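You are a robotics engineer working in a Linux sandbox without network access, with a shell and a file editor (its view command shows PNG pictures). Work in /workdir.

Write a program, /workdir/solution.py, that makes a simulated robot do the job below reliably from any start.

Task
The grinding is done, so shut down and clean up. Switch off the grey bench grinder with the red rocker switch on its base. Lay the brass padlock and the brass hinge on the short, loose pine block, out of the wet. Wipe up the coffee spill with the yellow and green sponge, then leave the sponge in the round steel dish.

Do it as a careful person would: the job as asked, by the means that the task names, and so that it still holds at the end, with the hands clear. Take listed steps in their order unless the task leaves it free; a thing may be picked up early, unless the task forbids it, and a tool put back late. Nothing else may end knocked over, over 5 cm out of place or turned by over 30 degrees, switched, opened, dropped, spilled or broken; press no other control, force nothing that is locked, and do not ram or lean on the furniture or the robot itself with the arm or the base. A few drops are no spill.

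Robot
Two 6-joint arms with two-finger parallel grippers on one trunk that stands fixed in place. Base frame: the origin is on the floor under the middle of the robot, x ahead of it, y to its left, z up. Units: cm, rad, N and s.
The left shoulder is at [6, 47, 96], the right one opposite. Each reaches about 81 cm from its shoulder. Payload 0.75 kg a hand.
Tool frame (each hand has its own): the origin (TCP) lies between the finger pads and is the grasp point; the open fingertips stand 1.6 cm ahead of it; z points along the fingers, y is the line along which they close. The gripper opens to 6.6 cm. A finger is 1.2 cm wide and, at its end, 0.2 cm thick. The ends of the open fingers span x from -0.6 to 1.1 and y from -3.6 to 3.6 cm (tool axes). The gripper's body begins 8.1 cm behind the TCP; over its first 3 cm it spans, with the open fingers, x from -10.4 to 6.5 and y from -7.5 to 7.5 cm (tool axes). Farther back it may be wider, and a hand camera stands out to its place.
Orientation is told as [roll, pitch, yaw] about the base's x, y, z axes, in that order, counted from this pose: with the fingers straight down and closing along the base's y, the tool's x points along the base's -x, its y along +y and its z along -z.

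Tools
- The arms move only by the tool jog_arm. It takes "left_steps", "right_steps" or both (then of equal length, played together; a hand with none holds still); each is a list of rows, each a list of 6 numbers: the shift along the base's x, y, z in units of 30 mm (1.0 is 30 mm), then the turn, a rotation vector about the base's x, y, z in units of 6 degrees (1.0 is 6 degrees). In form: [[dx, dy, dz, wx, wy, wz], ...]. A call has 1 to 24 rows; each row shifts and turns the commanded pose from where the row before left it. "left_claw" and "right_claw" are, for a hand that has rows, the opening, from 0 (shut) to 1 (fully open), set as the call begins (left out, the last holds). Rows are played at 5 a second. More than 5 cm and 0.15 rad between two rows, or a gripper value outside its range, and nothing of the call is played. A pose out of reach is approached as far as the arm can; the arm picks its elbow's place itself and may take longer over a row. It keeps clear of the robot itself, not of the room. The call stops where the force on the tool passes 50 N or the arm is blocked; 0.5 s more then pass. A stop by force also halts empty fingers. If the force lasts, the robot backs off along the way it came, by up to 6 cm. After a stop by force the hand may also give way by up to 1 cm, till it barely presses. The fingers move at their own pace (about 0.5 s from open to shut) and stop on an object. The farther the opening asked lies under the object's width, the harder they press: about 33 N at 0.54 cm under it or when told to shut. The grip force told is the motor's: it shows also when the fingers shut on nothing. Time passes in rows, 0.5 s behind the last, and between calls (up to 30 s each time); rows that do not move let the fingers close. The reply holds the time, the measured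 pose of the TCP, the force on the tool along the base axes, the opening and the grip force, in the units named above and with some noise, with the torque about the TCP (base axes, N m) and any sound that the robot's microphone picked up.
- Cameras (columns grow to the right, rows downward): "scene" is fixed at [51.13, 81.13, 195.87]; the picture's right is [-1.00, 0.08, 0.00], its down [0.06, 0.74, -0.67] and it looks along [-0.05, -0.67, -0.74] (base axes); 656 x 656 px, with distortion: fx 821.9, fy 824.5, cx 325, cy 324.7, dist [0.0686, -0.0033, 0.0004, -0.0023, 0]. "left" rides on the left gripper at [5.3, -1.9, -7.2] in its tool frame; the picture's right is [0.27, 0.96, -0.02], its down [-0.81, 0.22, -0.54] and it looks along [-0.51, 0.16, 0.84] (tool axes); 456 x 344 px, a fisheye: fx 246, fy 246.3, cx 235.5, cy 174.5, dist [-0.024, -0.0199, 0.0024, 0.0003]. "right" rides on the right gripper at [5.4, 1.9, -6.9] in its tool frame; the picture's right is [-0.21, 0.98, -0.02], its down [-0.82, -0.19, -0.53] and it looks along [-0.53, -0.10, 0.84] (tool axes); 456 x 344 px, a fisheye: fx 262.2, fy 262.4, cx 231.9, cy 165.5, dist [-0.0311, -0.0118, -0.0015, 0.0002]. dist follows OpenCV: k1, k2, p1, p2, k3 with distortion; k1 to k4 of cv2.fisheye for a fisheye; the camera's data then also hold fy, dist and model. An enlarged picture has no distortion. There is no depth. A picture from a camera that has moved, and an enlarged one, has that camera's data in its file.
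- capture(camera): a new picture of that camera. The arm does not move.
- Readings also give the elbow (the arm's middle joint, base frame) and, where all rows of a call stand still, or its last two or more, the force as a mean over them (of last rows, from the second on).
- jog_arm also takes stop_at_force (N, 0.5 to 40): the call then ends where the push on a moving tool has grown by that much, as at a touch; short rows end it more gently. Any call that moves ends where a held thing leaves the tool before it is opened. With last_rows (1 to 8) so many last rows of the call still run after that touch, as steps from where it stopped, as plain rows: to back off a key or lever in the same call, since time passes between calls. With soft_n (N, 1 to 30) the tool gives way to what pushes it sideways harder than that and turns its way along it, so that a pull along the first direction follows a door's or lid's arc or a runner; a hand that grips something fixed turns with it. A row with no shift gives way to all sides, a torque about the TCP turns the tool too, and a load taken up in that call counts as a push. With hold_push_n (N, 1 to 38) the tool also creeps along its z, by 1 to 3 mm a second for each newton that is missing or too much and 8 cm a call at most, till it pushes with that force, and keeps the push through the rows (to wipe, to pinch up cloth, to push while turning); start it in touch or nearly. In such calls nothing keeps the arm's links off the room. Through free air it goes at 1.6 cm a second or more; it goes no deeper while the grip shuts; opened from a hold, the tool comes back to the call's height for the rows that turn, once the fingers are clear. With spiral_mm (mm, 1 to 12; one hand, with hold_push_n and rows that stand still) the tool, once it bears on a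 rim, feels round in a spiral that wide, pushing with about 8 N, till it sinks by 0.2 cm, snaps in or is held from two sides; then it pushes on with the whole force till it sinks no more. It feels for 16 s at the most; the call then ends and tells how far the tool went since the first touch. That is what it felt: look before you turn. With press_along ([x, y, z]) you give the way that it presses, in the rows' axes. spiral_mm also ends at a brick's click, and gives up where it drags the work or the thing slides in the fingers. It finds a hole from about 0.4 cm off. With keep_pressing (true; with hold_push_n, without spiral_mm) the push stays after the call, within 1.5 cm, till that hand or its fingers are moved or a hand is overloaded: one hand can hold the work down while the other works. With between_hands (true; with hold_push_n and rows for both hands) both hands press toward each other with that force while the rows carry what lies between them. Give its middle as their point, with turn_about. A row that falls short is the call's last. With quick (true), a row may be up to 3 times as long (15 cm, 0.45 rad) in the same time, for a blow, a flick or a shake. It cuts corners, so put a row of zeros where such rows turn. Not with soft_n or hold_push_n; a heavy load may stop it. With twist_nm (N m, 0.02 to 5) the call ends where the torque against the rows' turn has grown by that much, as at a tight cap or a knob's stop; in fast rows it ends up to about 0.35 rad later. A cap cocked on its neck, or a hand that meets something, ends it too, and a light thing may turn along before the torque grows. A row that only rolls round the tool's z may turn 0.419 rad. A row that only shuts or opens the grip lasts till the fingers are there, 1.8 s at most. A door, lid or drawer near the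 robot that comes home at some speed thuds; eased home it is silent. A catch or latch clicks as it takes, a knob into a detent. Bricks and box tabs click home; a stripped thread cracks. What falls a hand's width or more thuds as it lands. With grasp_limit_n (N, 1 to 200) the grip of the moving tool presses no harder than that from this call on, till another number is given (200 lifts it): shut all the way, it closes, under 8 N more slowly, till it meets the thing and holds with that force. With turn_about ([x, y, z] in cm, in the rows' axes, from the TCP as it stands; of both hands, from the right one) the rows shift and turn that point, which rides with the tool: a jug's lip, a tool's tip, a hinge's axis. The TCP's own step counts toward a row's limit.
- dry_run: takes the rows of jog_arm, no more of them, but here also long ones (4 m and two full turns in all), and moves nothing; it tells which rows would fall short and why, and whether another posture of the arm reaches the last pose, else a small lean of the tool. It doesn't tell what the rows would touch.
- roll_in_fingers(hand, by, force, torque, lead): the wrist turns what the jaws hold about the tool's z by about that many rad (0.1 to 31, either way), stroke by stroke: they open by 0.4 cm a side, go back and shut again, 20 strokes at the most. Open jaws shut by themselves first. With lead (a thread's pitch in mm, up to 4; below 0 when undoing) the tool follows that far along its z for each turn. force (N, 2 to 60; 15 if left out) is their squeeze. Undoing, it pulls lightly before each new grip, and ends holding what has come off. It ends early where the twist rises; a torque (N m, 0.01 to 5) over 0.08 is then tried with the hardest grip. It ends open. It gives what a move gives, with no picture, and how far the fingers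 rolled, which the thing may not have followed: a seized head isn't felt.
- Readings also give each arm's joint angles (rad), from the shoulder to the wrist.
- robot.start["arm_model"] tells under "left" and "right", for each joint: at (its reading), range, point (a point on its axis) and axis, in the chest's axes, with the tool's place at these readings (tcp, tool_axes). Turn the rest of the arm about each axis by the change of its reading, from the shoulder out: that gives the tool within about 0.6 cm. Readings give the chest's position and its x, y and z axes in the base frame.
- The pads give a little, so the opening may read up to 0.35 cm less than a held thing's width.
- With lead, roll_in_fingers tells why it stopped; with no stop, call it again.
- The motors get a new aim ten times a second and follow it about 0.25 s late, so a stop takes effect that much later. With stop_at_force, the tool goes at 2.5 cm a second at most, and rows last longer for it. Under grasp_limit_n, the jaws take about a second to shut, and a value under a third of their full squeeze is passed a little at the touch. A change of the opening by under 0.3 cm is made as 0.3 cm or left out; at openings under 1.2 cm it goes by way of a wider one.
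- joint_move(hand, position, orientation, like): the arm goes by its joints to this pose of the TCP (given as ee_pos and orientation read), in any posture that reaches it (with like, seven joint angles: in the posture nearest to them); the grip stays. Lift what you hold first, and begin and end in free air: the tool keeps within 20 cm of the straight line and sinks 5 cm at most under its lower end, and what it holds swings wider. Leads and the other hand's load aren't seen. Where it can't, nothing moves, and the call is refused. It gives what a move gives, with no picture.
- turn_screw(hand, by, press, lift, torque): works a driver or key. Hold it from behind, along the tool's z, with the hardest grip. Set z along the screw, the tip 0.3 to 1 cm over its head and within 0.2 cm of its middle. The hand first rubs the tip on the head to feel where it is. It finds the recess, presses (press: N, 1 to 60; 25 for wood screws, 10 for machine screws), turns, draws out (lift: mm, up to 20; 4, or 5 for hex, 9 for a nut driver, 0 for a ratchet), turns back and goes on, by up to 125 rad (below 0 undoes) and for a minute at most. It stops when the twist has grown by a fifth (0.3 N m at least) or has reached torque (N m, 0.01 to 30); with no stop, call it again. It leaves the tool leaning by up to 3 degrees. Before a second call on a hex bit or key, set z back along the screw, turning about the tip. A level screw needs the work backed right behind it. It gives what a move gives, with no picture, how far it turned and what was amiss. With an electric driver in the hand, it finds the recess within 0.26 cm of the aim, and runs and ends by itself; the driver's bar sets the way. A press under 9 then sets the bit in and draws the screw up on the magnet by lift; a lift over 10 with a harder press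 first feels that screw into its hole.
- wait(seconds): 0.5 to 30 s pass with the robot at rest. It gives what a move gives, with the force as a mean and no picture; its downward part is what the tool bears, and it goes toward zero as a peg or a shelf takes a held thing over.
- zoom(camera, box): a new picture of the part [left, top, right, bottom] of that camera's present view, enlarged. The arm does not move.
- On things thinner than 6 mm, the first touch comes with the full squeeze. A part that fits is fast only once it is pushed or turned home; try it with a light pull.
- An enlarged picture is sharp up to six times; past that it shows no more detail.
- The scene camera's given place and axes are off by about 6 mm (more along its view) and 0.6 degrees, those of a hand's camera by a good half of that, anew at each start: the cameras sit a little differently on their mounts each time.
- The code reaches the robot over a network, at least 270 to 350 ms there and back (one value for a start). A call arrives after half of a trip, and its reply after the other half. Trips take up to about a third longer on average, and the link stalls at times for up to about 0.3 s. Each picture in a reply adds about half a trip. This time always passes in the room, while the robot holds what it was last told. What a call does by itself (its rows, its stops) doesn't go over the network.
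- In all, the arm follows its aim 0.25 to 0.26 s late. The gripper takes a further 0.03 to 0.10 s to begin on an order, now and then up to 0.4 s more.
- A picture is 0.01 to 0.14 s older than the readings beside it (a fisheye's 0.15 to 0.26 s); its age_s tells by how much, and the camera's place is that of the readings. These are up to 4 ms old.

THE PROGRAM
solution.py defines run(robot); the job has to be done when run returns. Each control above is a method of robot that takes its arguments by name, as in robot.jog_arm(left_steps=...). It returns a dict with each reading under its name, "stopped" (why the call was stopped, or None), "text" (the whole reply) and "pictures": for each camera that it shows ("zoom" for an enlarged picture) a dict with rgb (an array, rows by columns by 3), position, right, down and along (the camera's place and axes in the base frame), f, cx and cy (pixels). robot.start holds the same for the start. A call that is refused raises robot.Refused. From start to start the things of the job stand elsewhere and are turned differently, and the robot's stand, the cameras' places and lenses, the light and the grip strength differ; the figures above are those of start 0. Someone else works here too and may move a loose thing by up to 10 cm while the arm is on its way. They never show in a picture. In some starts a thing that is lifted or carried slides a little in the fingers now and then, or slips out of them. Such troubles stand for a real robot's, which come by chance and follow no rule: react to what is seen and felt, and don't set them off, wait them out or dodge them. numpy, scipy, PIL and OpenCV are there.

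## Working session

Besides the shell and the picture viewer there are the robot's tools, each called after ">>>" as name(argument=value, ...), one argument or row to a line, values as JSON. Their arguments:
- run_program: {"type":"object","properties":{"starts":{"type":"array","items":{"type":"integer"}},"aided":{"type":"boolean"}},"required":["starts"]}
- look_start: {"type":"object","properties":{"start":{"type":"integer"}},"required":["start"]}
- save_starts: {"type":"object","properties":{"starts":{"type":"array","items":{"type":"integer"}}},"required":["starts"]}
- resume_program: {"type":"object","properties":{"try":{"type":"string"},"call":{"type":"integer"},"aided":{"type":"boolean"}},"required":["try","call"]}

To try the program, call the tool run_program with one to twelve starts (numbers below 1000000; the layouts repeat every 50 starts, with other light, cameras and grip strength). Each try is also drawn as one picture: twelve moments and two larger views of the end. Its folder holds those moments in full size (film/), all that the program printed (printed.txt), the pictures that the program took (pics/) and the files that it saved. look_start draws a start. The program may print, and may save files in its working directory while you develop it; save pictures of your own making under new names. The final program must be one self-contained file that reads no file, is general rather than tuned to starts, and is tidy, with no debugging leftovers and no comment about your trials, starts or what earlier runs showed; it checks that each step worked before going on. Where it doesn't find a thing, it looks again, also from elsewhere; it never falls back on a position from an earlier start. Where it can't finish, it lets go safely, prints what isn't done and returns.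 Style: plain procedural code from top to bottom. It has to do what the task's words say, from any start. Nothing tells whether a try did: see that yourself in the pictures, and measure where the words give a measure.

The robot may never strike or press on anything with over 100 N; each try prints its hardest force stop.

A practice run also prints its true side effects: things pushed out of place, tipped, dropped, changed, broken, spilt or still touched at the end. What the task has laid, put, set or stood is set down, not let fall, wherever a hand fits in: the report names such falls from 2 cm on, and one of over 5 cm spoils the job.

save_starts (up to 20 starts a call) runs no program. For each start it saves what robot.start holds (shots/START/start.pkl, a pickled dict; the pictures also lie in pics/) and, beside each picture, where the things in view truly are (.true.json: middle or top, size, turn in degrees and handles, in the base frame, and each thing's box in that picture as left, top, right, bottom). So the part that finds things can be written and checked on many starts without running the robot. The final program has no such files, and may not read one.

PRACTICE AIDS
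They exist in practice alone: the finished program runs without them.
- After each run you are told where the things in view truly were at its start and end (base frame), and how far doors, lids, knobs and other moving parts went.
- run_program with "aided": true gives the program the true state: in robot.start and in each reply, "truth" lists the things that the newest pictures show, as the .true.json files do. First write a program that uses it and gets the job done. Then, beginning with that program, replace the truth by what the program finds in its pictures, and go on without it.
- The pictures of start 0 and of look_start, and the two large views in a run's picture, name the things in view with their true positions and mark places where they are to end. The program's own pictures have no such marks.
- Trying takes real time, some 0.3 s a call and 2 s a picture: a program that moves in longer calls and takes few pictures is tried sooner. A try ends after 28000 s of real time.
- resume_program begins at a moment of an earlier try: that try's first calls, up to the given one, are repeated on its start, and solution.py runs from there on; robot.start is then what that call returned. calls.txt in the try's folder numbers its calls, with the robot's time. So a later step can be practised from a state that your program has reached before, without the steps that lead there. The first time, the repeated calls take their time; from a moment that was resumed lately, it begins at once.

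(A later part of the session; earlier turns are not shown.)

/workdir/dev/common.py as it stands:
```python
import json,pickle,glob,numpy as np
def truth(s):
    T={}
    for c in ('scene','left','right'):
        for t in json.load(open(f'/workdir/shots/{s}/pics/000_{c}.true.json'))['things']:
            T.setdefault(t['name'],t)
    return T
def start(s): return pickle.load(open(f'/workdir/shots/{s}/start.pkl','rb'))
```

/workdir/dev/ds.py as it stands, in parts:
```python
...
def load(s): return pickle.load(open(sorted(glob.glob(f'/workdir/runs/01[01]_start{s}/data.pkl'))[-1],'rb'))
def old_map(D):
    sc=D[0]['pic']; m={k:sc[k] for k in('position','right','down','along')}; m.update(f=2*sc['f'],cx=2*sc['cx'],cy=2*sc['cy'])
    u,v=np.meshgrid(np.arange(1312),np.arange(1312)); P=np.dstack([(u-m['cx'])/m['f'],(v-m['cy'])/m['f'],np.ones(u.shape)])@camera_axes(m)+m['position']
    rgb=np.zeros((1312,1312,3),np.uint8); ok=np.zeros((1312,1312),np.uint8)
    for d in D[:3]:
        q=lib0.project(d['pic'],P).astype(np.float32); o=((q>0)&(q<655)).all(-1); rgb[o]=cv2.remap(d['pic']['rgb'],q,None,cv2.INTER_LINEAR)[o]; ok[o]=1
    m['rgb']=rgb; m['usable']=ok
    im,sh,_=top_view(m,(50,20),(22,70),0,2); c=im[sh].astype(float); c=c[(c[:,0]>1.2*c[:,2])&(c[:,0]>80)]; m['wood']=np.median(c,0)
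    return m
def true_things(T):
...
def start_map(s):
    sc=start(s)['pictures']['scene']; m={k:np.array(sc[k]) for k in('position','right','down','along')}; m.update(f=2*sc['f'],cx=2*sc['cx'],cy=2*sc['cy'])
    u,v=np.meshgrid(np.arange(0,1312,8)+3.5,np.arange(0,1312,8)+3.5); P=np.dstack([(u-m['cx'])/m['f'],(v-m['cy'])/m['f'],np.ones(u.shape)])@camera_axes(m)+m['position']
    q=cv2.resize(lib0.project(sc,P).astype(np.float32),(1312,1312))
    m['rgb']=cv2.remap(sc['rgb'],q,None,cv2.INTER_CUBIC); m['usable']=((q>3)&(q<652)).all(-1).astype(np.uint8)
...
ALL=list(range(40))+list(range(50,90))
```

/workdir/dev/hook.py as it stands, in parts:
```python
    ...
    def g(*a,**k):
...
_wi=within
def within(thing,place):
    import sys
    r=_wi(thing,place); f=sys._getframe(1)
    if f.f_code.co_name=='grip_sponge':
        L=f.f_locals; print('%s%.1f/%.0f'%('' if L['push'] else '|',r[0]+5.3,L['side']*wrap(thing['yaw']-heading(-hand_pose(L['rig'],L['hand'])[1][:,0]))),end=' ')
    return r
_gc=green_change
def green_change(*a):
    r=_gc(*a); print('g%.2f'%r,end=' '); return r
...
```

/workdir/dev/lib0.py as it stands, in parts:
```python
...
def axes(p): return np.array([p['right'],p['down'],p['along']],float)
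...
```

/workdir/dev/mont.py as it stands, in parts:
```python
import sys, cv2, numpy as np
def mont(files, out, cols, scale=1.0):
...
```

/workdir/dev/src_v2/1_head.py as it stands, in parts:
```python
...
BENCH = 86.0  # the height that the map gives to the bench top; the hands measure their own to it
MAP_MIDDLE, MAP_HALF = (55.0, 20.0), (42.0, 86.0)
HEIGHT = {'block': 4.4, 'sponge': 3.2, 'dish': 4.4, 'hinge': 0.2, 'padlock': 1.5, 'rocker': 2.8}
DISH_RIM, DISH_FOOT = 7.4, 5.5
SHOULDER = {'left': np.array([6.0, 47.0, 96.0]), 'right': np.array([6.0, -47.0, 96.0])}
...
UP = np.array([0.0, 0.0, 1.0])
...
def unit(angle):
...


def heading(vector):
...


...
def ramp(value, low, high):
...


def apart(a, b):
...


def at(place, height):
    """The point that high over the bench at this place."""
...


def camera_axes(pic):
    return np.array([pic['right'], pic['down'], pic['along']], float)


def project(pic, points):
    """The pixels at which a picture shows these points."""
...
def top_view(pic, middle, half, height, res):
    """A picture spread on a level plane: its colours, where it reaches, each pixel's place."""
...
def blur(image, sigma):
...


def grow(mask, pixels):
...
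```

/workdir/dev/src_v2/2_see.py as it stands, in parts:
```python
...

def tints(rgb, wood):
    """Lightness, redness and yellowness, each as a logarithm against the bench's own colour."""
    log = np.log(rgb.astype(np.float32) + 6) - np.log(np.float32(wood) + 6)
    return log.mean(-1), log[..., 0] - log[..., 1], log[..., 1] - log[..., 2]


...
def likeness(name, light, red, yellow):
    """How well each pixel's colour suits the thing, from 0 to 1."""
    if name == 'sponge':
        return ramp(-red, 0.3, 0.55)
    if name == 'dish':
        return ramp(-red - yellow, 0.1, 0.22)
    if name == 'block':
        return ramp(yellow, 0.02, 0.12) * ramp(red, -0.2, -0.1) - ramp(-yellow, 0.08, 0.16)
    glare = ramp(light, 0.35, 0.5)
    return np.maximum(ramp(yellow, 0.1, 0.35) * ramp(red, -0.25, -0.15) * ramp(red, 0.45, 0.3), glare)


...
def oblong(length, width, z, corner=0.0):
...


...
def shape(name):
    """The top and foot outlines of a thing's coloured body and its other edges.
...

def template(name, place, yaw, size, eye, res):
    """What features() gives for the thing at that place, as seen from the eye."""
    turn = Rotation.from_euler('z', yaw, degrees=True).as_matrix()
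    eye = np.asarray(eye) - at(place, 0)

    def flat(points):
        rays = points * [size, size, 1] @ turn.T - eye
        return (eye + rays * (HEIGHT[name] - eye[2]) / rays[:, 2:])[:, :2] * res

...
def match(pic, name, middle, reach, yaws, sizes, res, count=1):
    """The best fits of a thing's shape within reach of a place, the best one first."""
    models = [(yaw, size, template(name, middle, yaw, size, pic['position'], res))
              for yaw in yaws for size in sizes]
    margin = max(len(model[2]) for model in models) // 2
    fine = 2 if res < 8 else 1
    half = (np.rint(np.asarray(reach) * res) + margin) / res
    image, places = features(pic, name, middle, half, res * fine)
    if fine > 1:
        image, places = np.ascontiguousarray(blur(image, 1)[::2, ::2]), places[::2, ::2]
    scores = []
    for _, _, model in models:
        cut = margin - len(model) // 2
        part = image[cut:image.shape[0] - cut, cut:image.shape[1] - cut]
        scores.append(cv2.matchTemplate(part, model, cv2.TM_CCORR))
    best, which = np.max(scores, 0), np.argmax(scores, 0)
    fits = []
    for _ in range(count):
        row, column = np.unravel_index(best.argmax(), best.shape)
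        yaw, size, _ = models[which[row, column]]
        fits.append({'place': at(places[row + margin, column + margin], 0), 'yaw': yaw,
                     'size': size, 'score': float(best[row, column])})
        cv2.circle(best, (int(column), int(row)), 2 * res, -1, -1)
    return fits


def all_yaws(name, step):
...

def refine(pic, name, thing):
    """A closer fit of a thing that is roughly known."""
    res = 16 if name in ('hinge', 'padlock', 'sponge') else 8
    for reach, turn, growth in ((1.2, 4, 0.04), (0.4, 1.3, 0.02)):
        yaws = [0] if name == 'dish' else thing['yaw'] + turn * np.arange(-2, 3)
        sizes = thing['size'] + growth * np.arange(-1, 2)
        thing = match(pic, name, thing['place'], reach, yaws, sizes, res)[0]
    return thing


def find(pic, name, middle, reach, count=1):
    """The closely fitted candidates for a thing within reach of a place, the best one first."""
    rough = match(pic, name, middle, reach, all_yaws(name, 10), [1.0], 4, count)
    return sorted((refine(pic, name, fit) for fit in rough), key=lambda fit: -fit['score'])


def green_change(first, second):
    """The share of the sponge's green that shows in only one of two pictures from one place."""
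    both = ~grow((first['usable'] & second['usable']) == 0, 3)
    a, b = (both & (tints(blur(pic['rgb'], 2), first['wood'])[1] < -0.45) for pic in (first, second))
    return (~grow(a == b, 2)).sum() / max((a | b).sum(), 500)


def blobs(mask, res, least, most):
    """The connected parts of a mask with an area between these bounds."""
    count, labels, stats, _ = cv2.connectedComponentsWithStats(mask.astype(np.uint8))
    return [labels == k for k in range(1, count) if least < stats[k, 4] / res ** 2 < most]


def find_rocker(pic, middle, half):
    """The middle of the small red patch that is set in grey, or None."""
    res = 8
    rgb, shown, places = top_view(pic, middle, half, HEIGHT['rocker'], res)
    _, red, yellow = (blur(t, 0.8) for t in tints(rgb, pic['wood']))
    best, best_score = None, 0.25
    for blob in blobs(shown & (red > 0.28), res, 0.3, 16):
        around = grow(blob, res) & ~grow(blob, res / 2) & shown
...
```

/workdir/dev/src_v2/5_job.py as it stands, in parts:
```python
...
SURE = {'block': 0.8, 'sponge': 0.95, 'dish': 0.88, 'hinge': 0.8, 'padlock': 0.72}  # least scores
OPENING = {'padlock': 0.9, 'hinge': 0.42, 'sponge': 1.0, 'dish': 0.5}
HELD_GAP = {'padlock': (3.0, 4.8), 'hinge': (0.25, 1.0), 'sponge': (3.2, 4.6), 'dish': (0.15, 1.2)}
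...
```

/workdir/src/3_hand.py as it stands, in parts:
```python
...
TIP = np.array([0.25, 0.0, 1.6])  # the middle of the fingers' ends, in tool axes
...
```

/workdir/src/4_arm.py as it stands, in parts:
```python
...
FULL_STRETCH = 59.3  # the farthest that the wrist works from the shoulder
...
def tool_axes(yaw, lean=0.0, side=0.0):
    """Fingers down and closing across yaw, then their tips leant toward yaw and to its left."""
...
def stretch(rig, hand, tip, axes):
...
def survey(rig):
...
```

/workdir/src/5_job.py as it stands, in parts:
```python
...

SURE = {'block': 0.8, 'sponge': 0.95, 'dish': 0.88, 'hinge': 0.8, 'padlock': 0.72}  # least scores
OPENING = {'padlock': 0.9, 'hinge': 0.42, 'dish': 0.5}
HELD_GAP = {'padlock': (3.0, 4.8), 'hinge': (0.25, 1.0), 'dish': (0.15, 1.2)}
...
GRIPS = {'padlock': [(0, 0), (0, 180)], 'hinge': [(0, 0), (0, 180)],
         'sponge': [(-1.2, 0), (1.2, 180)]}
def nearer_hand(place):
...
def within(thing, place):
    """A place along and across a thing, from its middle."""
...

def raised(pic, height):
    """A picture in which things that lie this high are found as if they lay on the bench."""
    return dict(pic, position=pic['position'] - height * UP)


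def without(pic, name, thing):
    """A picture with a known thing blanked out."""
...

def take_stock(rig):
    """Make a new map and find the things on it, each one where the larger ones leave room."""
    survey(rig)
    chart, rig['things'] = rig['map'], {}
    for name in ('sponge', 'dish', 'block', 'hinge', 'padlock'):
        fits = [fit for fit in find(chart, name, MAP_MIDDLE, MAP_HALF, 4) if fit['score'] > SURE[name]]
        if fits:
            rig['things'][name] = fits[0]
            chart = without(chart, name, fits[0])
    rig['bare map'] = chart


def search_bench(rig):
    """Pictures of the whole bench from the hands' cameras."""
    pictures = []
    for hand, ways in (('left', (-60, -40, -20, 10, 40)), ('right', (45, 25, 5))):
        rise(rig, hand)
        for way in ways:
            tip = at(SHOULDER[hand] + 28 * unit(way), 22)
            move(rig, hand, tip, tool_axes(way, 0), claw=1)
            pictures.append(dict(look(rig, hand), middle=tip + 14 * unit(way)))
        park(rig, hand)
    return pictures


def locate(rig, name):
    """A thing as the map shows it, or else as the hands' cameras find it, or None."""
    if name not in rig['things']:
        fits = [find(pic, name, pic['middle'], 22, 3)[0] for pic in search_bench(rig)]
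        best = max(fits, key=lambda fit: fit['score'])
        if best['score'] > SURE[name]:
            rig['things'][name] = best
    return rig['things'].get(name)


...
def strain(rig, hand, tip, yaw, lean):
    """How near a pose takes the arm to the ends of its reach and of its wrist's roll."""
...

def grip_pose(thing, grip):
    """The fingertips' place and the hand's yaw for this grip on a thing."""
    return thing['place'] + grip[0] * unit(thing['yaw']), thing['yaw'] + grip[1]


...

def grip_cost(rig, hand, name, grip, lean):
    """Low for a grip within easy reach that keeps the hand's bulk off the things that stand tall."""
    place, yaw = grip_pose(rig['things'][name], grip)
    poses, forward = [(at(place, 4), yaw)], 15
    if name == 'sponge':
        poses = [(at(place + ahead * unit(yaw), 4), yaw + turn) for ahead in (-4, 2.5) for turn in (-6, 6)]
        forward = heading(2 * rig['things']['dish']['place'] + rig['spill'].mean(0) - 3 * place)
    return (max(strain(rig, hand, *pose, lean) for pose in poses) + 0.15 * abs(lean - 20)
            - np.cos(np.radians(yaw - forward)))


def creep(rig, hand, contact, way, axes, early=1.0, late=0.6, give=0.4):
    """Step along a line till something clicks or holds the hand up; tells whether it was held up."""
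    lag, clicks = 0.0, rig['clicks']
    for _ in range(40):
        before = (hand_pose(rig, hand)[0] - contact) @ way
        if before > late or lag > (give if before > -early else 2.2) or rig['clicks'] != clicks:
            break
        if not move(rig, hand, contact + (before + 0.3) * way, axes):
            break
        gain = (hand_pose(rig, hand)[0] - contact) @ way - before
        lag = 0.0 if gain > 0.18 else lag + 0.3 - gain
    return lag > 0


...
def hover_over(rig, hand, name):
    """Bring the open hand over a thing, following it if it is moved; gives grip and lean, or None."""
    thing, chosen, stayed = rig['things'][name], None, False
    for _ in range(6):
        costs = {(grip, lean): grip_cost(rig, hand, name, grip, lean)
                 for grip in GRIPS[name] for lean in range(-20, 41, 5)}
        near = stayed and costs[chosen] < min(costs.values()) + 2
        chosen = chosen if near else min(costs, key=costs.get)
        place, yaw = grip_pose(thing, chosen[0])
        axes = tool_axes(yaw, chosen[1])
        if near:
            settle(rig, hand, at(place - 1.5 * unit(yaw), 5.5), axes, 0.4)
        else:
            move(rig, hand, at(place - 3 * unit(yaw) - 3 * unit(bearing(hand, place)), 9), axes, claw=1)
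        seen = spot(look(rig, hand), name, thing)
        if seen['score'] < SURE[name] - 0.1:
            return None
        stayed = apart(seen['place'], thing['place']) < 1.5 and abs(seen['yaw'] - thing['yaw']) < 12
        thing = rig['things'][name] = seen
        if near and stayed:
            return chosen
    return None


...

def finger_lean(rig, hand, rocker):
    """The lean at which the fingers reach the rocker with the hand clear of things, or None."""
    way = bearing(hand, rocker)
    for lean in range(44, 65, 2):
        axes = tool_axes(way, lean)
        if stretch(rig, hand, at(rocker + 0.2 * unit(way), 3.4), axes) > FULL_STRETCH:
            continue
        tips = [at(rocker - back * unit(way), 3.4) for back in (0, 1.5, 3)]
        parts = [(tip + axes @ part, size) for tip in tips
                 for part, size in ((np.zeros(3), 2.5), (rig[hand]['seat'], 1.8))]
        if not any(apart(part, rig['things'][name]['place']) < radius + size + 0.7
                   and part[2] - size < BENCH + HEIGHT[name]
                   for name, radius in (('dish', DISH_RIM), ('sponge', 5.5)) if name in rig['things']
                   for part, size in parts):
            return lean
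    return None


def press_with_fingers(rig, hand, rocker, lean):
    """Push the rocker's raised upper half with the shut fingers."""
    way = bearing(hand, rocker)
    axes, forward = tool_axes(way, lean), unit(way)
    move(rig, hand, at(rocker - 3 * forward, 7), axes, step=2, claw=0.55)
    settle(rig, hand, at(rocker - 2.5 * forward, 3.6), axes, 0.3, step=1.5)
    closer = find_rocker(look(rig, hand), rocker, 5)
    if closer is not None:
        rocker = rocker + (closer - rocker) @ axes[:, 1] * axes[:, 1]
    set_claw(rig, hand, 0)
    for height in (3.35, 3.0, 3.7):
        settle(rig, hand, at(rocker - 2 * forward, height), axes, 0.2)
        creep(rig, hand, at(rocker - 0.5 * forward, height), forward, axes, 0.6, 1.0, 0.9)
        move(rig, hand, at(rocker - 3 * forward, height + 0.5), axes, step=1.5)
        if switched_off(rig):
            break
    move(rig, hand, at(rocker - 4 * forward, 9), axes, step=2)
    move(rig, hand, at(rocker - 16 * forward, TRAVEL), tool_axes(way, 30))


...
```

View /workdir/dev/m1.png

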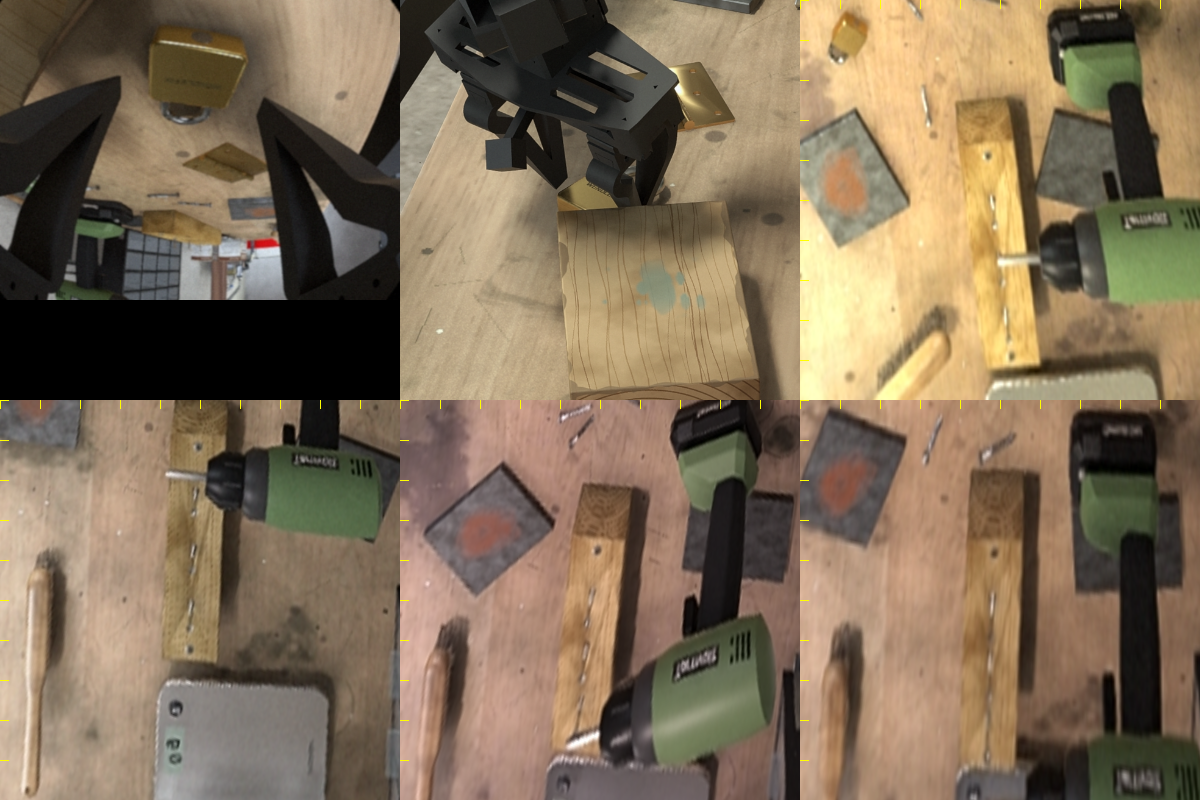

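```bash
cd /workdir && python3 - <<'E'
def sub(path,a,b,n=1):
    s=open(path).read(); assert s.count(a)>=1,(path,a); assert n==0 or s.count(a)==n,(a,s.count(a)); open(path,'w').write(s.replace(a,b))
open('dev/ed.py','w').write('''def sub(path,a,b,n=1):
    s=open(path).read(); assert s.count(a)>=1,(path,a); assert n==0 or s.count(a)==n,(a,s.count(a)); open(path,'w').write(s.replace(a,b))
def span(path,a,b,new):
    s=open(path).read(); i=s.index(a); j=s.index(b,i) if b else len(s); open(path,'w').write(s[:i]+new+s[j:])
G,S,H,A,J=['/workdir/src/'+f for f in('1_head.py','2_see.py','3_hand.py','4_arm.py','5_job.py')]
''')
sub('src/1_head.py',"HEIGHT = {'block': 4.4, 'sponge': 3.2, 'dish': 4.4, 'hinge': 0.2, 'padlock': 1.5, 'rocker': 2.8}","HEIGHT = {'block': 4.4, 'plank': 4.4, 'sponge': 3.2, 'dish': 4.4, 'hinge': 0.2, 'padlock': 1.5,\n          'rocker': 2.8}")
sub('src/2_see.py',"    if name == 'block':\n        return ramp","    if name in ('block', 'plank'):\n        return ramp")
sub('src/2_see.py',"    if name == 'sponge':\n        return oblong","    if name == 'plank':\n        return oblong(28, 6.6, 4.4), oblong(28, 6.6, 0), []\n    if name == 'sponge':\n        return oblong")
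E
cat > dev/t25.py <<'E'
exec(open('/workdir/dev/ds.py').read())
from multiprocessing import Pool
cv2.setNumThreads(1)
R=pickle.load(open('/tmp/blocks.pkl','rb'))
def stain(m,f):
    rgb,shown,places=top_view(m,f['place'],9,4.4,4); l,r,y=(blur(t,1.5) for t in tints(rgb,m['wood']))
    w=abs(within(f,places)); top=(w<(6.5,3.5)).all(-1); mid=(w<(2,2)).all(-1)
    return np.median(r[top])-r[mid].min()
def one(s):
    m=start_map(s); t,fs=R[s][:2]; o=[]
    for f in [t]+[f for f in fs if min(apart(f['place'],x) for x in SHOULDER.values())<76][:2]:
        p=refine(m,'plank',match(m,'plank',f['place'],9,f['yaw']+np.array([-6,0,6]),[1.],4)[0])
        o.append((f['score'],p['score'],stain(m,f),p['size'],*f['place'][:2],s))
    return o
if __name__=='__main__':
    O=Pool(2).map(one,ALL); T=np.array([o[0] for o in O]); F=np.array([x for o in O for x in o[1:]])
    pc=lambda a:np.percentile(a,[0,3,10,50,90,97,100])
    print('true',pc(T[:,0]),'\n minus plank',pc(T[:,0]-T[:,1]),'\n stain',pc(T[:,2]))
    print(F[np.argsort(-F[:,0])][:12]); G=F[F[:,0]>F[:,1]]; print(G[np.argsort(-G[:,0])][:8])
E
time python3 dev/t25.py
```

```text
true [0.71 0.8  0.86 1.   1.18 1.23 1.39] 
 minus plank [0.13 0.35 0.42 0.54 0.72 0.76 0.91] 
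 stain [0.15 0.15 0.16 0.19 0.21 0.22 0.24]
[[  0.94   1.     0.09   1.06  63.38  51.25  37.  ]
 [  0.92   1.1    0.06   1.04  54.    47.38  63.  ]
 [  0.87   1.04   0.07   1.06  54.88  60.25  67.  ]
 [  0.86   0.82   0.05   1.04  56.12  41.88  85.  ]
 [  0.85   1.09   0.05   1.    53.75  45.75  13.  ]
 [  0.85   0.81   0.06   1.02  27.   -12.88   4.  ]
 [  0.83   1.05   0.04   1.04  52.75  56.38  72.  ]
 [  0.83   0.81   0.05   1.    27.   -13.62   4.  ]
 [  0.82   0.98   0.04   1.06  55.12  40.75  35.  ]
 [  0.81   0.85   0.05   0.98  53.75  43.75  74.  ]
 [  0.81   1.05   0.04   1.04  52.75  56.62  72.  ]
 [  0.81   0.87   0.05   1.02  57.    54.    30.  ]]
[[  0.86   0.82   0.05   1.04  56.12  41.88  85.  ]
 [  0.85   0.81   0.06   1.02  27.   -12.88   4.  ]
 [  0.83   0.81   0.05   1.    27.   -13.62   4.  ]
 [  0.8    0.75   0.07   1.    72.62  81.12  74.  ]
 [  0.8    0.61   0.06   1.02  53.25  48.62  66.  ]
 [  0.79   0.61   0.06   1.02  53.25  48.62  66.  ]
 [  0.77   0.51   0.05   1.02  54.    50.62  16.  ]
 [  0.72   0.49   0.07   1.04  21.62  44.12  76.  ]]
real	0m35.178s
user	1m7.669s
sys	0m1.080s
```

```bash
cd /workdir && python3 - <<'E'
exec(open('dev/ed.py').read())
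sub(S,'''        thing = match(pic, name, thing['place'], reach, yaws, sizes, res)[0]
    return thing
''','''        thing = match(pic, name, thing['place'], reach, yaws, sizes, res)[0]
    if name == 'block':
        thing['score'] += 0.2 * paint_mark(pic, thing)
    return thing
''')
sub(S,'''def refine(pic''','''def paint_mark(pic, block):
    """How clearly a block's top shows a blue-green mark in its middle and bare pine round it."""
    rgb, shown, places = top_view(pic, block['place'], 9, HEIGHT['block'], 4)
    light, red, _ = (blur(t, 1.5) for t in tints(rgb, pic['wood']))
    top, middle = ((abs(within(block, places)) < half).all(-1) for half in ((6.5, 3.5), (2, 2)))
    greener = (np.median(red[top]) - red) * (abs(light - np.median(light[top])) < 0.3) * shown
    return ramp(greener[middle].max() - np.percentile(greener[top & ~middle], 85), 0.06, 0.11)


def refine(pic''')
s=open(J).read(); a=s.index('def within'); b=s.index('def raised'); w=s[a:b]; open(J,'w').write(s[:a]+s[b:])
sub(G,'def camera_axes',w+'def camera_axes')
span(J,'def take_stock','def search_bench','''def in_reach(place):
    return apart(place, SHOULDER[nearer_hand(place)]) < 80


def list_things(chart, known):
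    """The things on a map, each one where the larger ones leave room, and the map without them."""
    things = {}
    for name in ('sponge', 'dish', 'plank', 'block', 'hinge', 'padlock'):
        fits = [refine(chart, name, known[name])] if name in known else []
        fits = [fit for fit in fits if fit['score'] > SURE[name] - 0.2 and same_place(fit, known[name])]
        fits = fits or [fit for fit in find(chart, name, MAP_MIDDLE, MAP_HALF, 6)
                        if fit['score'] > SURE[name] and in_reach(fit['place'])]
        if fits:
            things[name] = fits[0]
            chart = without(chart, name, fits[0])
    return things, chart


def take_stock(rig):
    survey(rig)
    rig['things'], rig['bare map'] = list_things(rig['map'], rig['things'])


''')
sub(J,'def raised','''def same_place(one, other):
    return apart(one['place'], other['place']) < 0.8


def raised''')
sub(J,"SURE = {'block': 0.8, 'sponge': 0.95, 'dish': 0.88, 'hinge': 0.8, 'padlock': 0.72}  # least scores","# The least score at which a fit is believed wherever it lies.\nSURE = {'block': 0.85, 'plank': 0.8, 'sponge': 0.95, 'dish': 0.88, 'hinge': 0.8, 'padlock': 0.72}")
E
cat > dev/t26.py <<'E'
exec(open('/workdir/dev/ds.py').read())
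from multiprocessing import Pool
cv2.setNumThreads(1)
def getmap(k): return start_map(k) if isinstance(k,int) else pickle.load(open(k,'rb'))
def num(k): return k if isinstance(k,int) else int(k.split('start')[1].split('/')[0])
def one(k):
    m=getmap(k); s=num(k); T=true_things({**truth(s%50),**truth(s%50+50)}); o={}
    for name in ('sponge', 'dish', 'plank', 'block', 'hinge', 'padlock'):
        fs=[f for f in find(m,name,MAP_MIDDLE,MAP_HALF,6) if in_reach(f['place'])]
        if name in T:
            p=T[name][0]; t=[f for f in fs if apart(f['place'],p)<5.5]; found=bool(t); t=t[0] if t else find(m,name,p,3)[0]
            o[name]=(t,([f for f in fs if apart(f['place'],p)>7]+[None])[0],found)
            if t['score']>SURE[name]: m=without(m,name,t)
        elif fs and fs[0]['score']>SURE[name]: m=without(m,name,fs[0])
    return k,o
if __name__=='__main__':
    K={num(f):f for f in sorted(glob.glob('/workdir/runs/*/map001.pkl'))}
    R=dict(Pool(2).map(one,(ALL if 'all' in sys.argv else [])+list(K.values()))); pickle.dump(R,open('/tmp/things.pkl','wb'))
    for name in ('sponge', 'dish', 'block', 'hinge', 'padlock'):
      for kind in (int,str):
        L=[(o[name][0]['score'],o[name][1]['score'] if o[name][1] else 0,o[name][2],num(k)) for k,o in R.items() if name in o and isinstance(k,kind)]
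        if L: print(name,kind.__name__,len(L),'true',' '.join('%d:%.2f%s'%(l[3],l[0],'' if l[2] else '!') for l in sorted(L)[:9]),'| false',' '.join('%d:%.2f/%.2f'%(l[3],l[1],l[0]) for l in sorted(L,key=lambda l:-l[1])[:6]))
E
time python3 dev/t26.py all
```

```text
sponge int 80 true 9:0.95 59:0.98 15:1.14 78:1.16 1:1.17 64:1.17 76:1.19 20:1.25 73:1.25 | false 55:0.96/1.46 69:0.92/1.33 65:0.90/1.51 29:0.86/1.40 85:0.84/1.62 19:0.84/1.43
sponge str 18 true 1:1.29 33:1.40 4:1.42 25:1.46 28:1.47 29:1.47 19:1.49 0:1.52 35:1.55 | false 19:0.87/1.49 29:0.87/1.47 39:0.82/1.62 3:0.79/1.56 25:0.79/1.46 37:0.78/1.66
dish int 80 true 76:1.00 69:1.10 58:1.11 8:1.13 64:1.16 19:1.19 1:1.24 14:1.24 87:1.26 | false 68:0.85/1.34 62:0.82/1.42 77:0.76/1.30 83:0.76/1.39 30:0.76/1.34 17:0.74/1.31
dish str 18 true 19:1.28 21:1.33 1:1.36 2:1.36 37:1.37 33:1.37 25:1.38 35:1.39 27:1.40 | false 30:0.76/1.40 2:0.74/1.36 33:0.73/1.37 26:0.73/1.40 35:0.69/1.39 28:0.68/1.41
block int 80 true 64:0.91! 69:0.94 60:0.97 35:1.00! 68:1.00! 57:1.01 26:1.02 81:1.02! 5:1.03 | false 60:0.89/0.97 85:0.86/1.35 0:0.81/1.24 28:0.80/1.30 74:0.80/1.26 66:0.80/1.22
block str 18 true 35:1.01! 26:1.13 37:1.13 21:1.22 29:1.23 19:1.25! 27:1.27 1:1.29 10:1.31 | false 0:0.91/1.37 28:0.87/1.38 35:0.87/1.01 21:0.74/1.22 4:0.74/1.42 37:0.66/1.13
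hinge int 80 true 5:0.41! 83:0.48! 18:0.49! 71:0.57 31:0.72 35:0.76 64:0.77 21:0.78 50:0.78 | false 82:0.88/0.92 39:0.88/1.04 36:0.87/0.97 61:0.86/1.21 6:0.85/1.14 22:0.85/1.07
hinge str 18 true 21:0.85 35:0.87 10:0.93 1:0.95 0:0.96 26:1.02 29:1.03 25:1.04 4:1.05 | false 39:0.94/1.05 25:0.87/1.04 21:0.87/0.85 29:0.86/1.03 10:0.84/0.93 37:0.83/1.17
padlock int 80 true 35:0.30! 85:0.52! 67:0.53 5:0.62 38:0.62 60:0.66 72:0.69 17:0.70 68:0.71 | false 20:0.77/0.83 84:0.73/0.87 83:0.71/0.86 61:0.65/0.87 82:0.63/1.14 36:0.63/1.04
padlock str 18 true 35:0.42! 19:0.84 26:0.84 4:0.90 0:0.90 30:0.92 27:0.92 2:0.94 25:1.00 | false 19:0.70/0.84 39:0.66/1.30 3:0.64/1.34 27:0.61/0.92 21:0.61/1.13 4:0.59/0.90
real	8m35.257s
user	15m36.460s
sys	0m26.765s
```

```bash
cd /workdir && cat > dev/t27.py <<'E'
exec(open('/workdir/dev/t26.py').read().split("if __name__")[0])
R=pickle.load(open('/tmp/things.pkl','rb')); ims=[]
def crop(k,f,rad,tag):
    m=getmap(k); u=project(m,f['place']+UP); r=int(rad*m['f']/np.linalg.norm(f['place']-m['position']))
    im=cv2.resize(cv2.getRectSubPix(m['rgb'],(2*r,2*r),tuple(map(float,u))),(130,130))[...,::-1].copy(); cv2.putText(im,'%s%d %.2f'%(tag,num(k),f['score']),(3,12),0,.45,(0,255,255)); ims.append(im)
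for name,rad,nt,nf in(('hinge',9,10,10),('padlock',7,10,5),('block',15,0,5)):
    L=[(k,o[name]) for k,o in R.items() if name in o]
    for k,o in sorted(L,key=lambda l:l[1][0]['score'])[:nt]: crop(k,o[0],rad,'T')
    for k,o in sorted([l for l in L if l[1][1]],key=lambda l:-l[1][1]['score'])[:nf]: crop(k,o[1],rad,'F')
mont(ims,'/workdir/dev/m1.png',10)
E
python3 dev/t27.py
```

```text
(no output)
```

View /workdir/dev/m1.png

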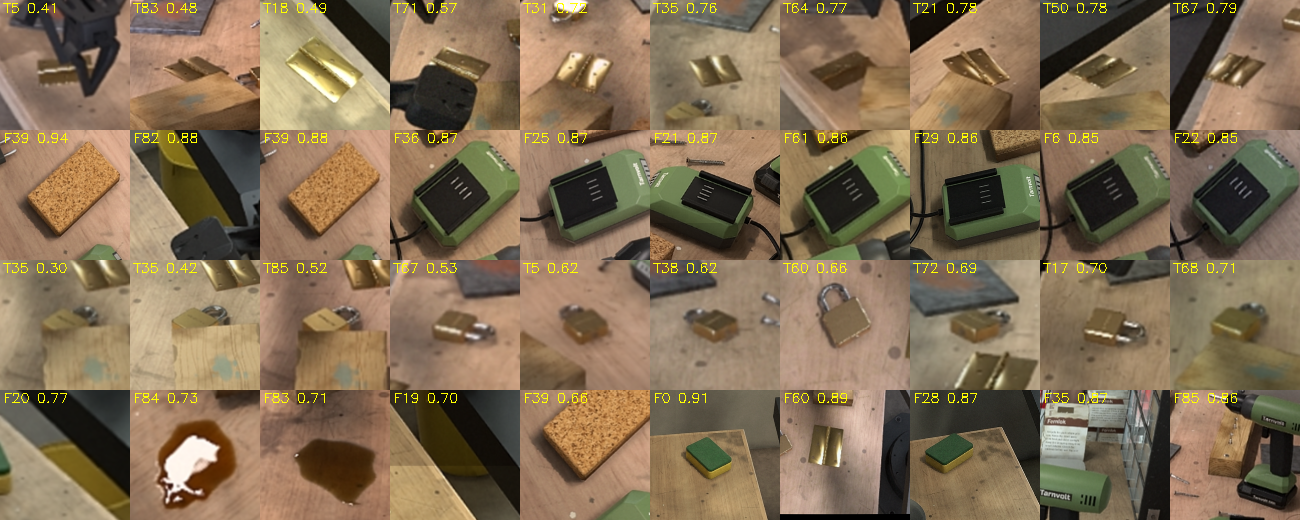

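```bash
cd /workdir && cat > dev/t28.py <<'E'
exec(open('/workdir/dev/t26.py').read().split("if __name__")[0])
R=pickle.load(open('/tmp/things.pkl','rb'))
def feats(m,name,f):
    rgb,shown,places=top_view(m,f['place'],8,HEIGHT[name],6); l,r,y=(blur(t,.7) for t in tints(rgb,m['wood']))
    half=shape(name)[0][:,:2].max(0); d=(abs(within(f,places))-half).max(-1); ins=d<-.3; ring=(d>1)&(d<2.5)
    wood=(l>-1.0)&(abs(r)<.14)&(y>-.12)&(y<.35)
    return [f['score'],likeness(name,l,r,y)[ins].mean(),np.median(l[ins]),np.median(r[ins]),np.median(y[ins]),wood[ring].mean()]
O={n:([],[]) for n in('hinge','padlock')}
for k,o in R.items():
    m=getmap(k)
    for n in O:
        for i in (0,1):
            if o[n][i] and o[n][i]['score']>.55: O[n][i].append(feats(m,n,o[n][i])+[num(k)])
pickle.dump(O,open('/tmp/feats.pkl','wb'))
for n in O:
    T,F=map(np.array,O[n]); print(n,'score like l r y ring'); print(np.percentile(T,[0,3,50,97,100],axis=0)[:,:6])
    F=F[(F[:,5]>.5)&(F[:,1]>.1)]; print(F[np.argsort(-F[:,0])][:10])
E
python3 dev/t28.py
```

```text
hinge score like l r y ring
[[ 0.57  0.19 -0.79 -0.1   0.04  0.61]
 [ 0.76  0.3  -0.77 -0.06  0.12  0.64]
 [ 1.02  0.6  -0.36  0.01  0.24  1.  ]
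 [ 1.27  0.89  0.18  0.07  0.35  1.  ]
 [ 1.43  0.96  0.27  0.08  0.39  1.  ]]
[[ 0.94  0.86 -0.06  0.1   0.32  0.96 39.  ]
 [ 0.88  0.84 -0.02  0.11  0.31  0.96 39.  ]
 [ 0.67  0.55 -0.29  0.13  0.23  0.76  8.  ]
 [ 0.65  0.53 -0.11  0.06  0.23  0.87 65.  ]
 [ 0.64  0.63 -0.15  0.12  0.25  0.77 73.  ]
 [ 0.62  0.86 -1.11  0.31  0.59  0.95 57.  ]
 [ 0.57  0.46 -0.16  0.01  0.24  0.59  1.  ]
 [ 0.55  0.47 -0.24  0.15  0.21  0.74 52.  ]]
padlock score like l r y ring
[[ 0.62  0.09 -0.76 -0.23 -0.24  0.69]
 [ 0.68  0.18 -0.66 -0.21 -0.19  0.89]
 [ 0.9   0.58 -0.31  0.01  0.24  0.97]
 [ 1.21  1.    0.61  0.06  0.35  1.  ]
 [ 1.34  1.    0.69  0.07  0.37  1.  ]]
[[ 0.73  0.88  0.58 -0.19 -0.2   0.54 84.  ]
 [ 0.71  1.   -1.42  0.21  0.64  0.65 83.  ]
 [ 0.66  0.89 -0.1   0.11  0.33  0.91 39.  ]
 [ 0.65  0.75 -0.22  0.1   0.29  0.92 61.  ]
 [ 0.64  0.73 -0.13  0.06  0.28  0.78  3.  ]
 [ 0.62  0.93 -1.61  0.3   1.38  0.65 27.  ]
 [ 0.62  0.89 -1.27  0.31  0.97  0.65 56.  ]
 [ 0.62  0.85 -0.04  0.11  0.31  0.92 39.  ]
 [ 0.62  0.9  -1.11  0.31  0.6   0.65 57.  ]
 [ 0.61  0.7  -1.24  0.34  0.69  0.65 62.  ]]
```

```bash
cd /workdir && python3 - <<'E'
exec(open('dev/ed.py').read())
span(S,'def find(pic','def green_change','''def find(pic, name, middle, reach, count=1):
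    """The closely fitted candidates for a thing within reach of a place, the best one first."""
    res = 2 if name in ('block', 'plank', 'dish') else 4
    rough = match(pic, name, middle, reach, all_yaws(name, 10), [1.0], res, count)
    return sorted((refine(pic, name, fit) for fit in rough), key=lambda fit: -fit['score'])


def oddness(pic, name, thing):
    """How far a fit is from a yellowish thing that lies free on wood, from 0 to 1."""
    rgb, shown, places = top_view(pic, thing['place'], 12, HEIGHT[name], 6)
    light, red, yellow = (blur(t, 0.7) for t in tints(rgb, pic['wood']))
    beyond = (abs(within(thing, places)) - shape(name)[0][:, :2].max(0)).max(-1)
    wood = (light > -1) & (abs(red) < 0.14) & (abs(yellow - 0.12) < 0.24) | ~shown
    return max(ramp(wood[(beyond > 1) & (beyond < 2.5)].mean(), 0.65, 0.35),
               ramp(np.median(red[beyond < -0.3]), 0.06, 0.16))


def search(pic, name, middle=MAP_MIDDLE, reach=MAP_HALF):
    """The believable fits of a thing anywhere in a wide area, the best one first."""
    fits = find(pic, name, middle, reach, 7)
    if name in ('block', 'hinge', 'padlock'):
        fits = [dict(fit, score=fit['score'] - 0.3 * oddness(pic, name, fit)) for fit in fits]
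    return sorted((fit for fit in fits if fit['score'] > SURE[name]), key=lambda fit: -fit['score'])


''')
sub(S,'''    best, which = np.max(scores, 0), np.argmax(scores, 0)
''','''    places = places[margin:-margin, margin:-margin]
    best, which = np.where(in_reach(places), np.max(scores, 0), np.float32(-1)), np.argmax(scores, 0)
''')
sub(S,"at(places[row + margin, column + margin], 0)","at(places[row, column], 0)")
sub(S,"2 * res, -1, -1)","8, -1, -1)")
span(J,'def in_reach','def list_things','')
sub(J,'''        fits = fits or [fit for fit in find(chart, name, MAP_MIDDLE, MAP_HALF, 6)
                        if fit['score'] > SURE[name] and in_reach(fit['place'])]
''','''        fits = fits or search(chart, name)
''')
s=open(J).read(); a=s.index('# The least score'); b=s.index('OPENING ='); w=s[a:b]; open(J,'w').write(s[:a]+s[b:])
sub(S,'def tints',w+'\n\ndef tints')
sub(G,'def camera_axes','''def in_reach(places):
    return np.min([np.linalg.norm(places - shoulder, axis=-1) for shoulder in SHOULDER.values()], 0) < 84


def camera_axes''')
span(J,"        fits = [find(pic, name, pic['middle']","    return rig['things'].get(name)",'''        fits = [fit for pic in search_bench(rig) for fit in search(pic, name, pic['middle'], 22)]
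        if fits:
            rig['things'][name] = max(fits, key=lambda fit: fit['score'])
''')
sub('dev/t26.py',"fs=[f for f in find(m,name,MAP_MIDDLE,MAP_HALF,6) if in_reach(f['place'])]","keep=SURE[name]; SURE[name]=0; fs=search(m,name) if name not in('sponge',) else find(m,name,T[name][0],4); SURE[name]=keep")
E
(time python3 dev/t26.py all) > /tmp/t26.txt 2>&1 &
cat > dev/t29.py <<'E'
exec(open('/workdir/dev/ds.py').read())
def crowd(things,seat,tip,axes,gap):
    finger=np.array([[0.25,0,1.6],[1.5,1.4,-1.4],[2.5,3.0,-3.2]])+[0,gap/2,0]
    parts=np.r_[finger-TIP,finger*[1,-1,1]-TIP,[seat]]@axes.T+tip; size=np.r_[[.4]*6,1.8]; worst=-9
    for n,t in things.items():
        w=within(t,parts); out=np.linalg.norm(w,axis=1)-DISH_RIM if n=='dish' else (abs(w)-shape(n)[0][:,:2].max(0)).max(1)
        worst=max(worst,(size-np.maximum(out,parts[:,2]-BENCH-HEIGHT[n])).max())
    return worst
for s in range(40):
    T={k:{'place':at(v[0],0),'yaw':v[1]} for k,v in true_things({**truth(s),**truth(s+50)}).items()}
    for n,gap in(('padlock',5.9),('hinge',2.8)):
        if n not in T: continue
        c=[[crowd({'block':T['block']},np.array([5.05,-1.9,-8.8]),at(T[n]['place'],.3),tool_axes(T[n]['yaw']+g,l),gap) for l in(20,0)] for g in(0,180)]
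        if np.max(c)>-.3: print(s,n,np.round(c,1).tolist())
E
python3 dev/t29.py
```

```text
4 padlock [[0.8, -0.3], [-2.3, -2.3]]
9 hinge [[-3.6, -2.9], [-0.2, -0.9]]
12 padlock [[0.8, -0.3], [-2.3, -2.3]]
16 padlock [[-1.7, -1.5], [-1.0, -0.3]]
19 padlock [[0.8, -0.3], [-0.6, -0.3]]
27 padlock [[-4.1, -4.1], [0.6, -0.8]]
35 padlock [[0.8, -0.3], [-2.9, -2.2]]
39 hinge [[-1.0, -0.9], [-0.6, -0.3]]
```

```bash
cd /workdir && cp src/5_job.py /tmp/old_job.py && python3 - <<'E'
exec(open('dev/ed.py').read())
sub(J,'def grip_pose','''def crowding(rig, hand, tip, axes, gap, aim=None):
    """How deep the fingers or the camera would reach into a tall thing other than the one aimed at."""
    finger = np.array([TIP, [1.5, 1.4, -1.4], [2.5, 3.0, -3.2]]) + [0, gap / 2, 0]
    parts = np.r_[finger - TIP, finger * [1, -1, 1] - TIP, [rig[hand]['seat']]] @ axes.T + tip
    sizes = np.r_[[0.4] * 6, 1.8]
    depths = [sizes - np.maximum(outside(name, thing, parts), parts[:, 2] - BENCH - HEIGHT[name])
              for name, thing in rig['things'].items() if name != aim and HEIGHT[name] > 3]
    return np.max(depths, initial=-9)


def grip_pose''')
span(J,'def grip_cost','def creep','''def grip_cost(rig, hand, name, grip, lean):
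    """Low for a grip within easy reach that keeps the hand's bulk off the things that stand tall."""
    place, yaw = grip_pose(rig['things'][name], grip)
    poses, forward, low = [(place, yaw)], 15, 0.3
    if name == 'sponge':
        poses = [(place + ahead * unit(yaw), yaw + turn) for ahead in (-4, 2.5) for turn in (-6, 6)]
        forward, low = heading(2 * rig['things']['dish']['place'] + rig['spill'].mean(0) - 3 * place), 1.3
    depth = max(crowding(rig, hand, at(tip, low), tool_axes(way, lean), 6.6 * OPENING[name], name)
                for tip, way in poses)
    return (max(strain(rig, hand, at(tip, 4), way, lean) for tip, way in poses) + 5 * max(0, depth + 0.3)
            + 0.15 * abs(lean - 20) - np.cos(np.radians(yaw - forward)))


''')
sub(J,"'hinge': 0.42, 'dish'","'hinge': 0.42, 'sponge': 1.0, 'dish'")
span(J,"        if stretch(rig, hand, at(rocker + 0.2","    return None\n\n\ndef press_with_fingers",'''        depth = max(crowding(rig, hand, at(rocker - back * unit(way), 3.4), axes, gap)
                    for back, gap in ((0, 0), (1.5, 0), (3, 3.6)))
        if depth < -0.4 and stretch(rig, hand, at(rocker + 0.2 * unit(way), 3.4), axes) < FULL_STRETCH:
            return lean
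''')
sub(S,'def template(','''def outside(name, thing, places):
    """How far places lie beyond the outline of a thing's body."""
    if name == 'dish':
        return np.linalg.norm(within(thing, places), axis=-1) - DISH_RIM
    return (abs(within(thing, places)) - shape(name)[0][:, :2].max(0)).max(-1)


def template(''')
sub(S,"    beyond = (abs(within(thing, places)) - shape(name)[0][:, :2].max(0)).max(-1)","    beyond = outside(name, thing, places)")
E
cat > dev/t30.py <<'E'
exec(open('/workdir/dev/ds.py').read())
o=open('/tmp/old_job.py').read()
exec(o[o.index('def finger_lean'):o.index('def press_with_fingers')].replace('finger_lean','old_lean'))
exec(o[o.index('def grip_cost'):o.index('def creep')].replace('grip_cost','old_cost'))
for s in range(40):
    T={k:{'place':at(v[0],0),'yaw':v[1]} for k,v in true_things({**truth(s),**truth(s+50)}).items()}
    r=at(T.pop('rocker')['place'],2.8); h=nearer_hand(r)
    rig={'things':T,'left':{'error':np.zeros(6),'seat':np.array([5.05,-1.9,-8.8])},'right':{'error':np.zeros(6),'seat':np.array([5.15,1.9,-8.5])},'spill':((T['sponge']['place']+T['block']['place'])/2)[None]}
    out='%d %s D%.1f %s/%s'%(s,h[0],apart(r,SHOULDER[h]),old_lean(rig,h,r),finger_lean(rig,h,r))
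    for n in GRIPS:
        h=nearer_hand(T['dish']['place'] if n=='sponge' else (T[n]['place']+T['block']['place'])/2)
        a,b=[min((round(f(rig,h,n,g,l),1),g[1],l) for g in GRIPS[n] for l in range(-20,41,5)) for f in(old_cost,grip_cost)]
        if a[1:]!=b[1:] or b[0]>2.5: out+=' %s %.1f,%d,%d>%.1f,%d,%d'%(n[:3],*a,*b)
    print(out,end=' | ')
E
python3 dev/t30.py
```

```text
0 r D79.2 None/None | 1 r D76.5 None/None | 2 r D78.3 None/None | 3 r D72.1 44/44 | 4 r D79.3 None/None | 5 r D80.0 None/None | 6 r D79.4 None/None | 7 r D73.6 46/46 | 8 r D73.7 None/None | 9 r D75.6 54/54 | 10 r D80.7 None/None | 11 r D75.3 52/None | 12 r D76.3 None/None pad -0.6,0,20>0.6,180,20 | 13 r D80.6 None/None | 14 r D74.3 48/48 | 15 r D76.6 56/56 | 16 r D80.4 None/None | 17 r D78.9 None/None | 18 r D79.5 None/None | 19 r D78.5 None/None | 20 r D80.6 None/None | 21 r D76.9 58/58 | 22 r D74.1 None/None | 23 r D74.9 None/None | 24 r D77.7 None/None | 25 r D82.0 None/None | 26 l D81.2 None/None spo 3.1,0,35>3.1,0,35 | 27 r D78.9 None/None pad 0.3,180,15>0.4,0,20 | 28 l D78.7 None/None | 29 r D81.6 None/None | 30 r D76.0 None/None | 31 r D78.0 64/None | 32 r D81.8 None/None | 33 r D74.5 50/50 | 34 r D77.4 None/None | 35 r D79.9 None/None pad -0.7,0,20>3.8,0,15 | 36 r D77.0 58/58 | 37 r D72.5 44/44 | 38 r D71.4 44/44 | 39 l D80.9 None/None | 
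```

```bash
cd /workdir && cat > dev/df.py <<'E'
exec(open('/workdir/dev/ds.py').read())
# df.py RUN [size cols]: last map from above, with what differs from the first one outlined
ims=[]; res=float(sys.argv[2]) if len(sys.argv)>2 else 3.2
for R in sorted(glob.glob('/workdir/runs/%s*'%sys.argv[1])):
    F=sorted(glob.glob(R+'/map*.pkl')); a,b=[top_view(pickle.load(open(f,'rb')),(55,18),(36,68),0,res)[0][::-1,::-1].transpose(1,0,2).copy() for f in(F[0],F[-1])]
    d=np.log(blur(a,1.2)+25)-np.log(blur(b,1.2)+25); d=abs(d-np.median(d,(0,1))).max(2)>.09
    b=b[...,::-1].copy(); b[grow(d,2)&~grow(d,1)]=(255,0,255); cv2.putText(b,R.split('start')[-1],(3,14),0,.5,(0,255,255)); ims.append(b)
mont(ims,'/workdir/dev/m1.png',int(sys.argv[3]) if len(sys.argv)>3 else 3)
E
python3 dev/df.py 031; cat /tmp/t26.txt
```

```text
(no output)
```

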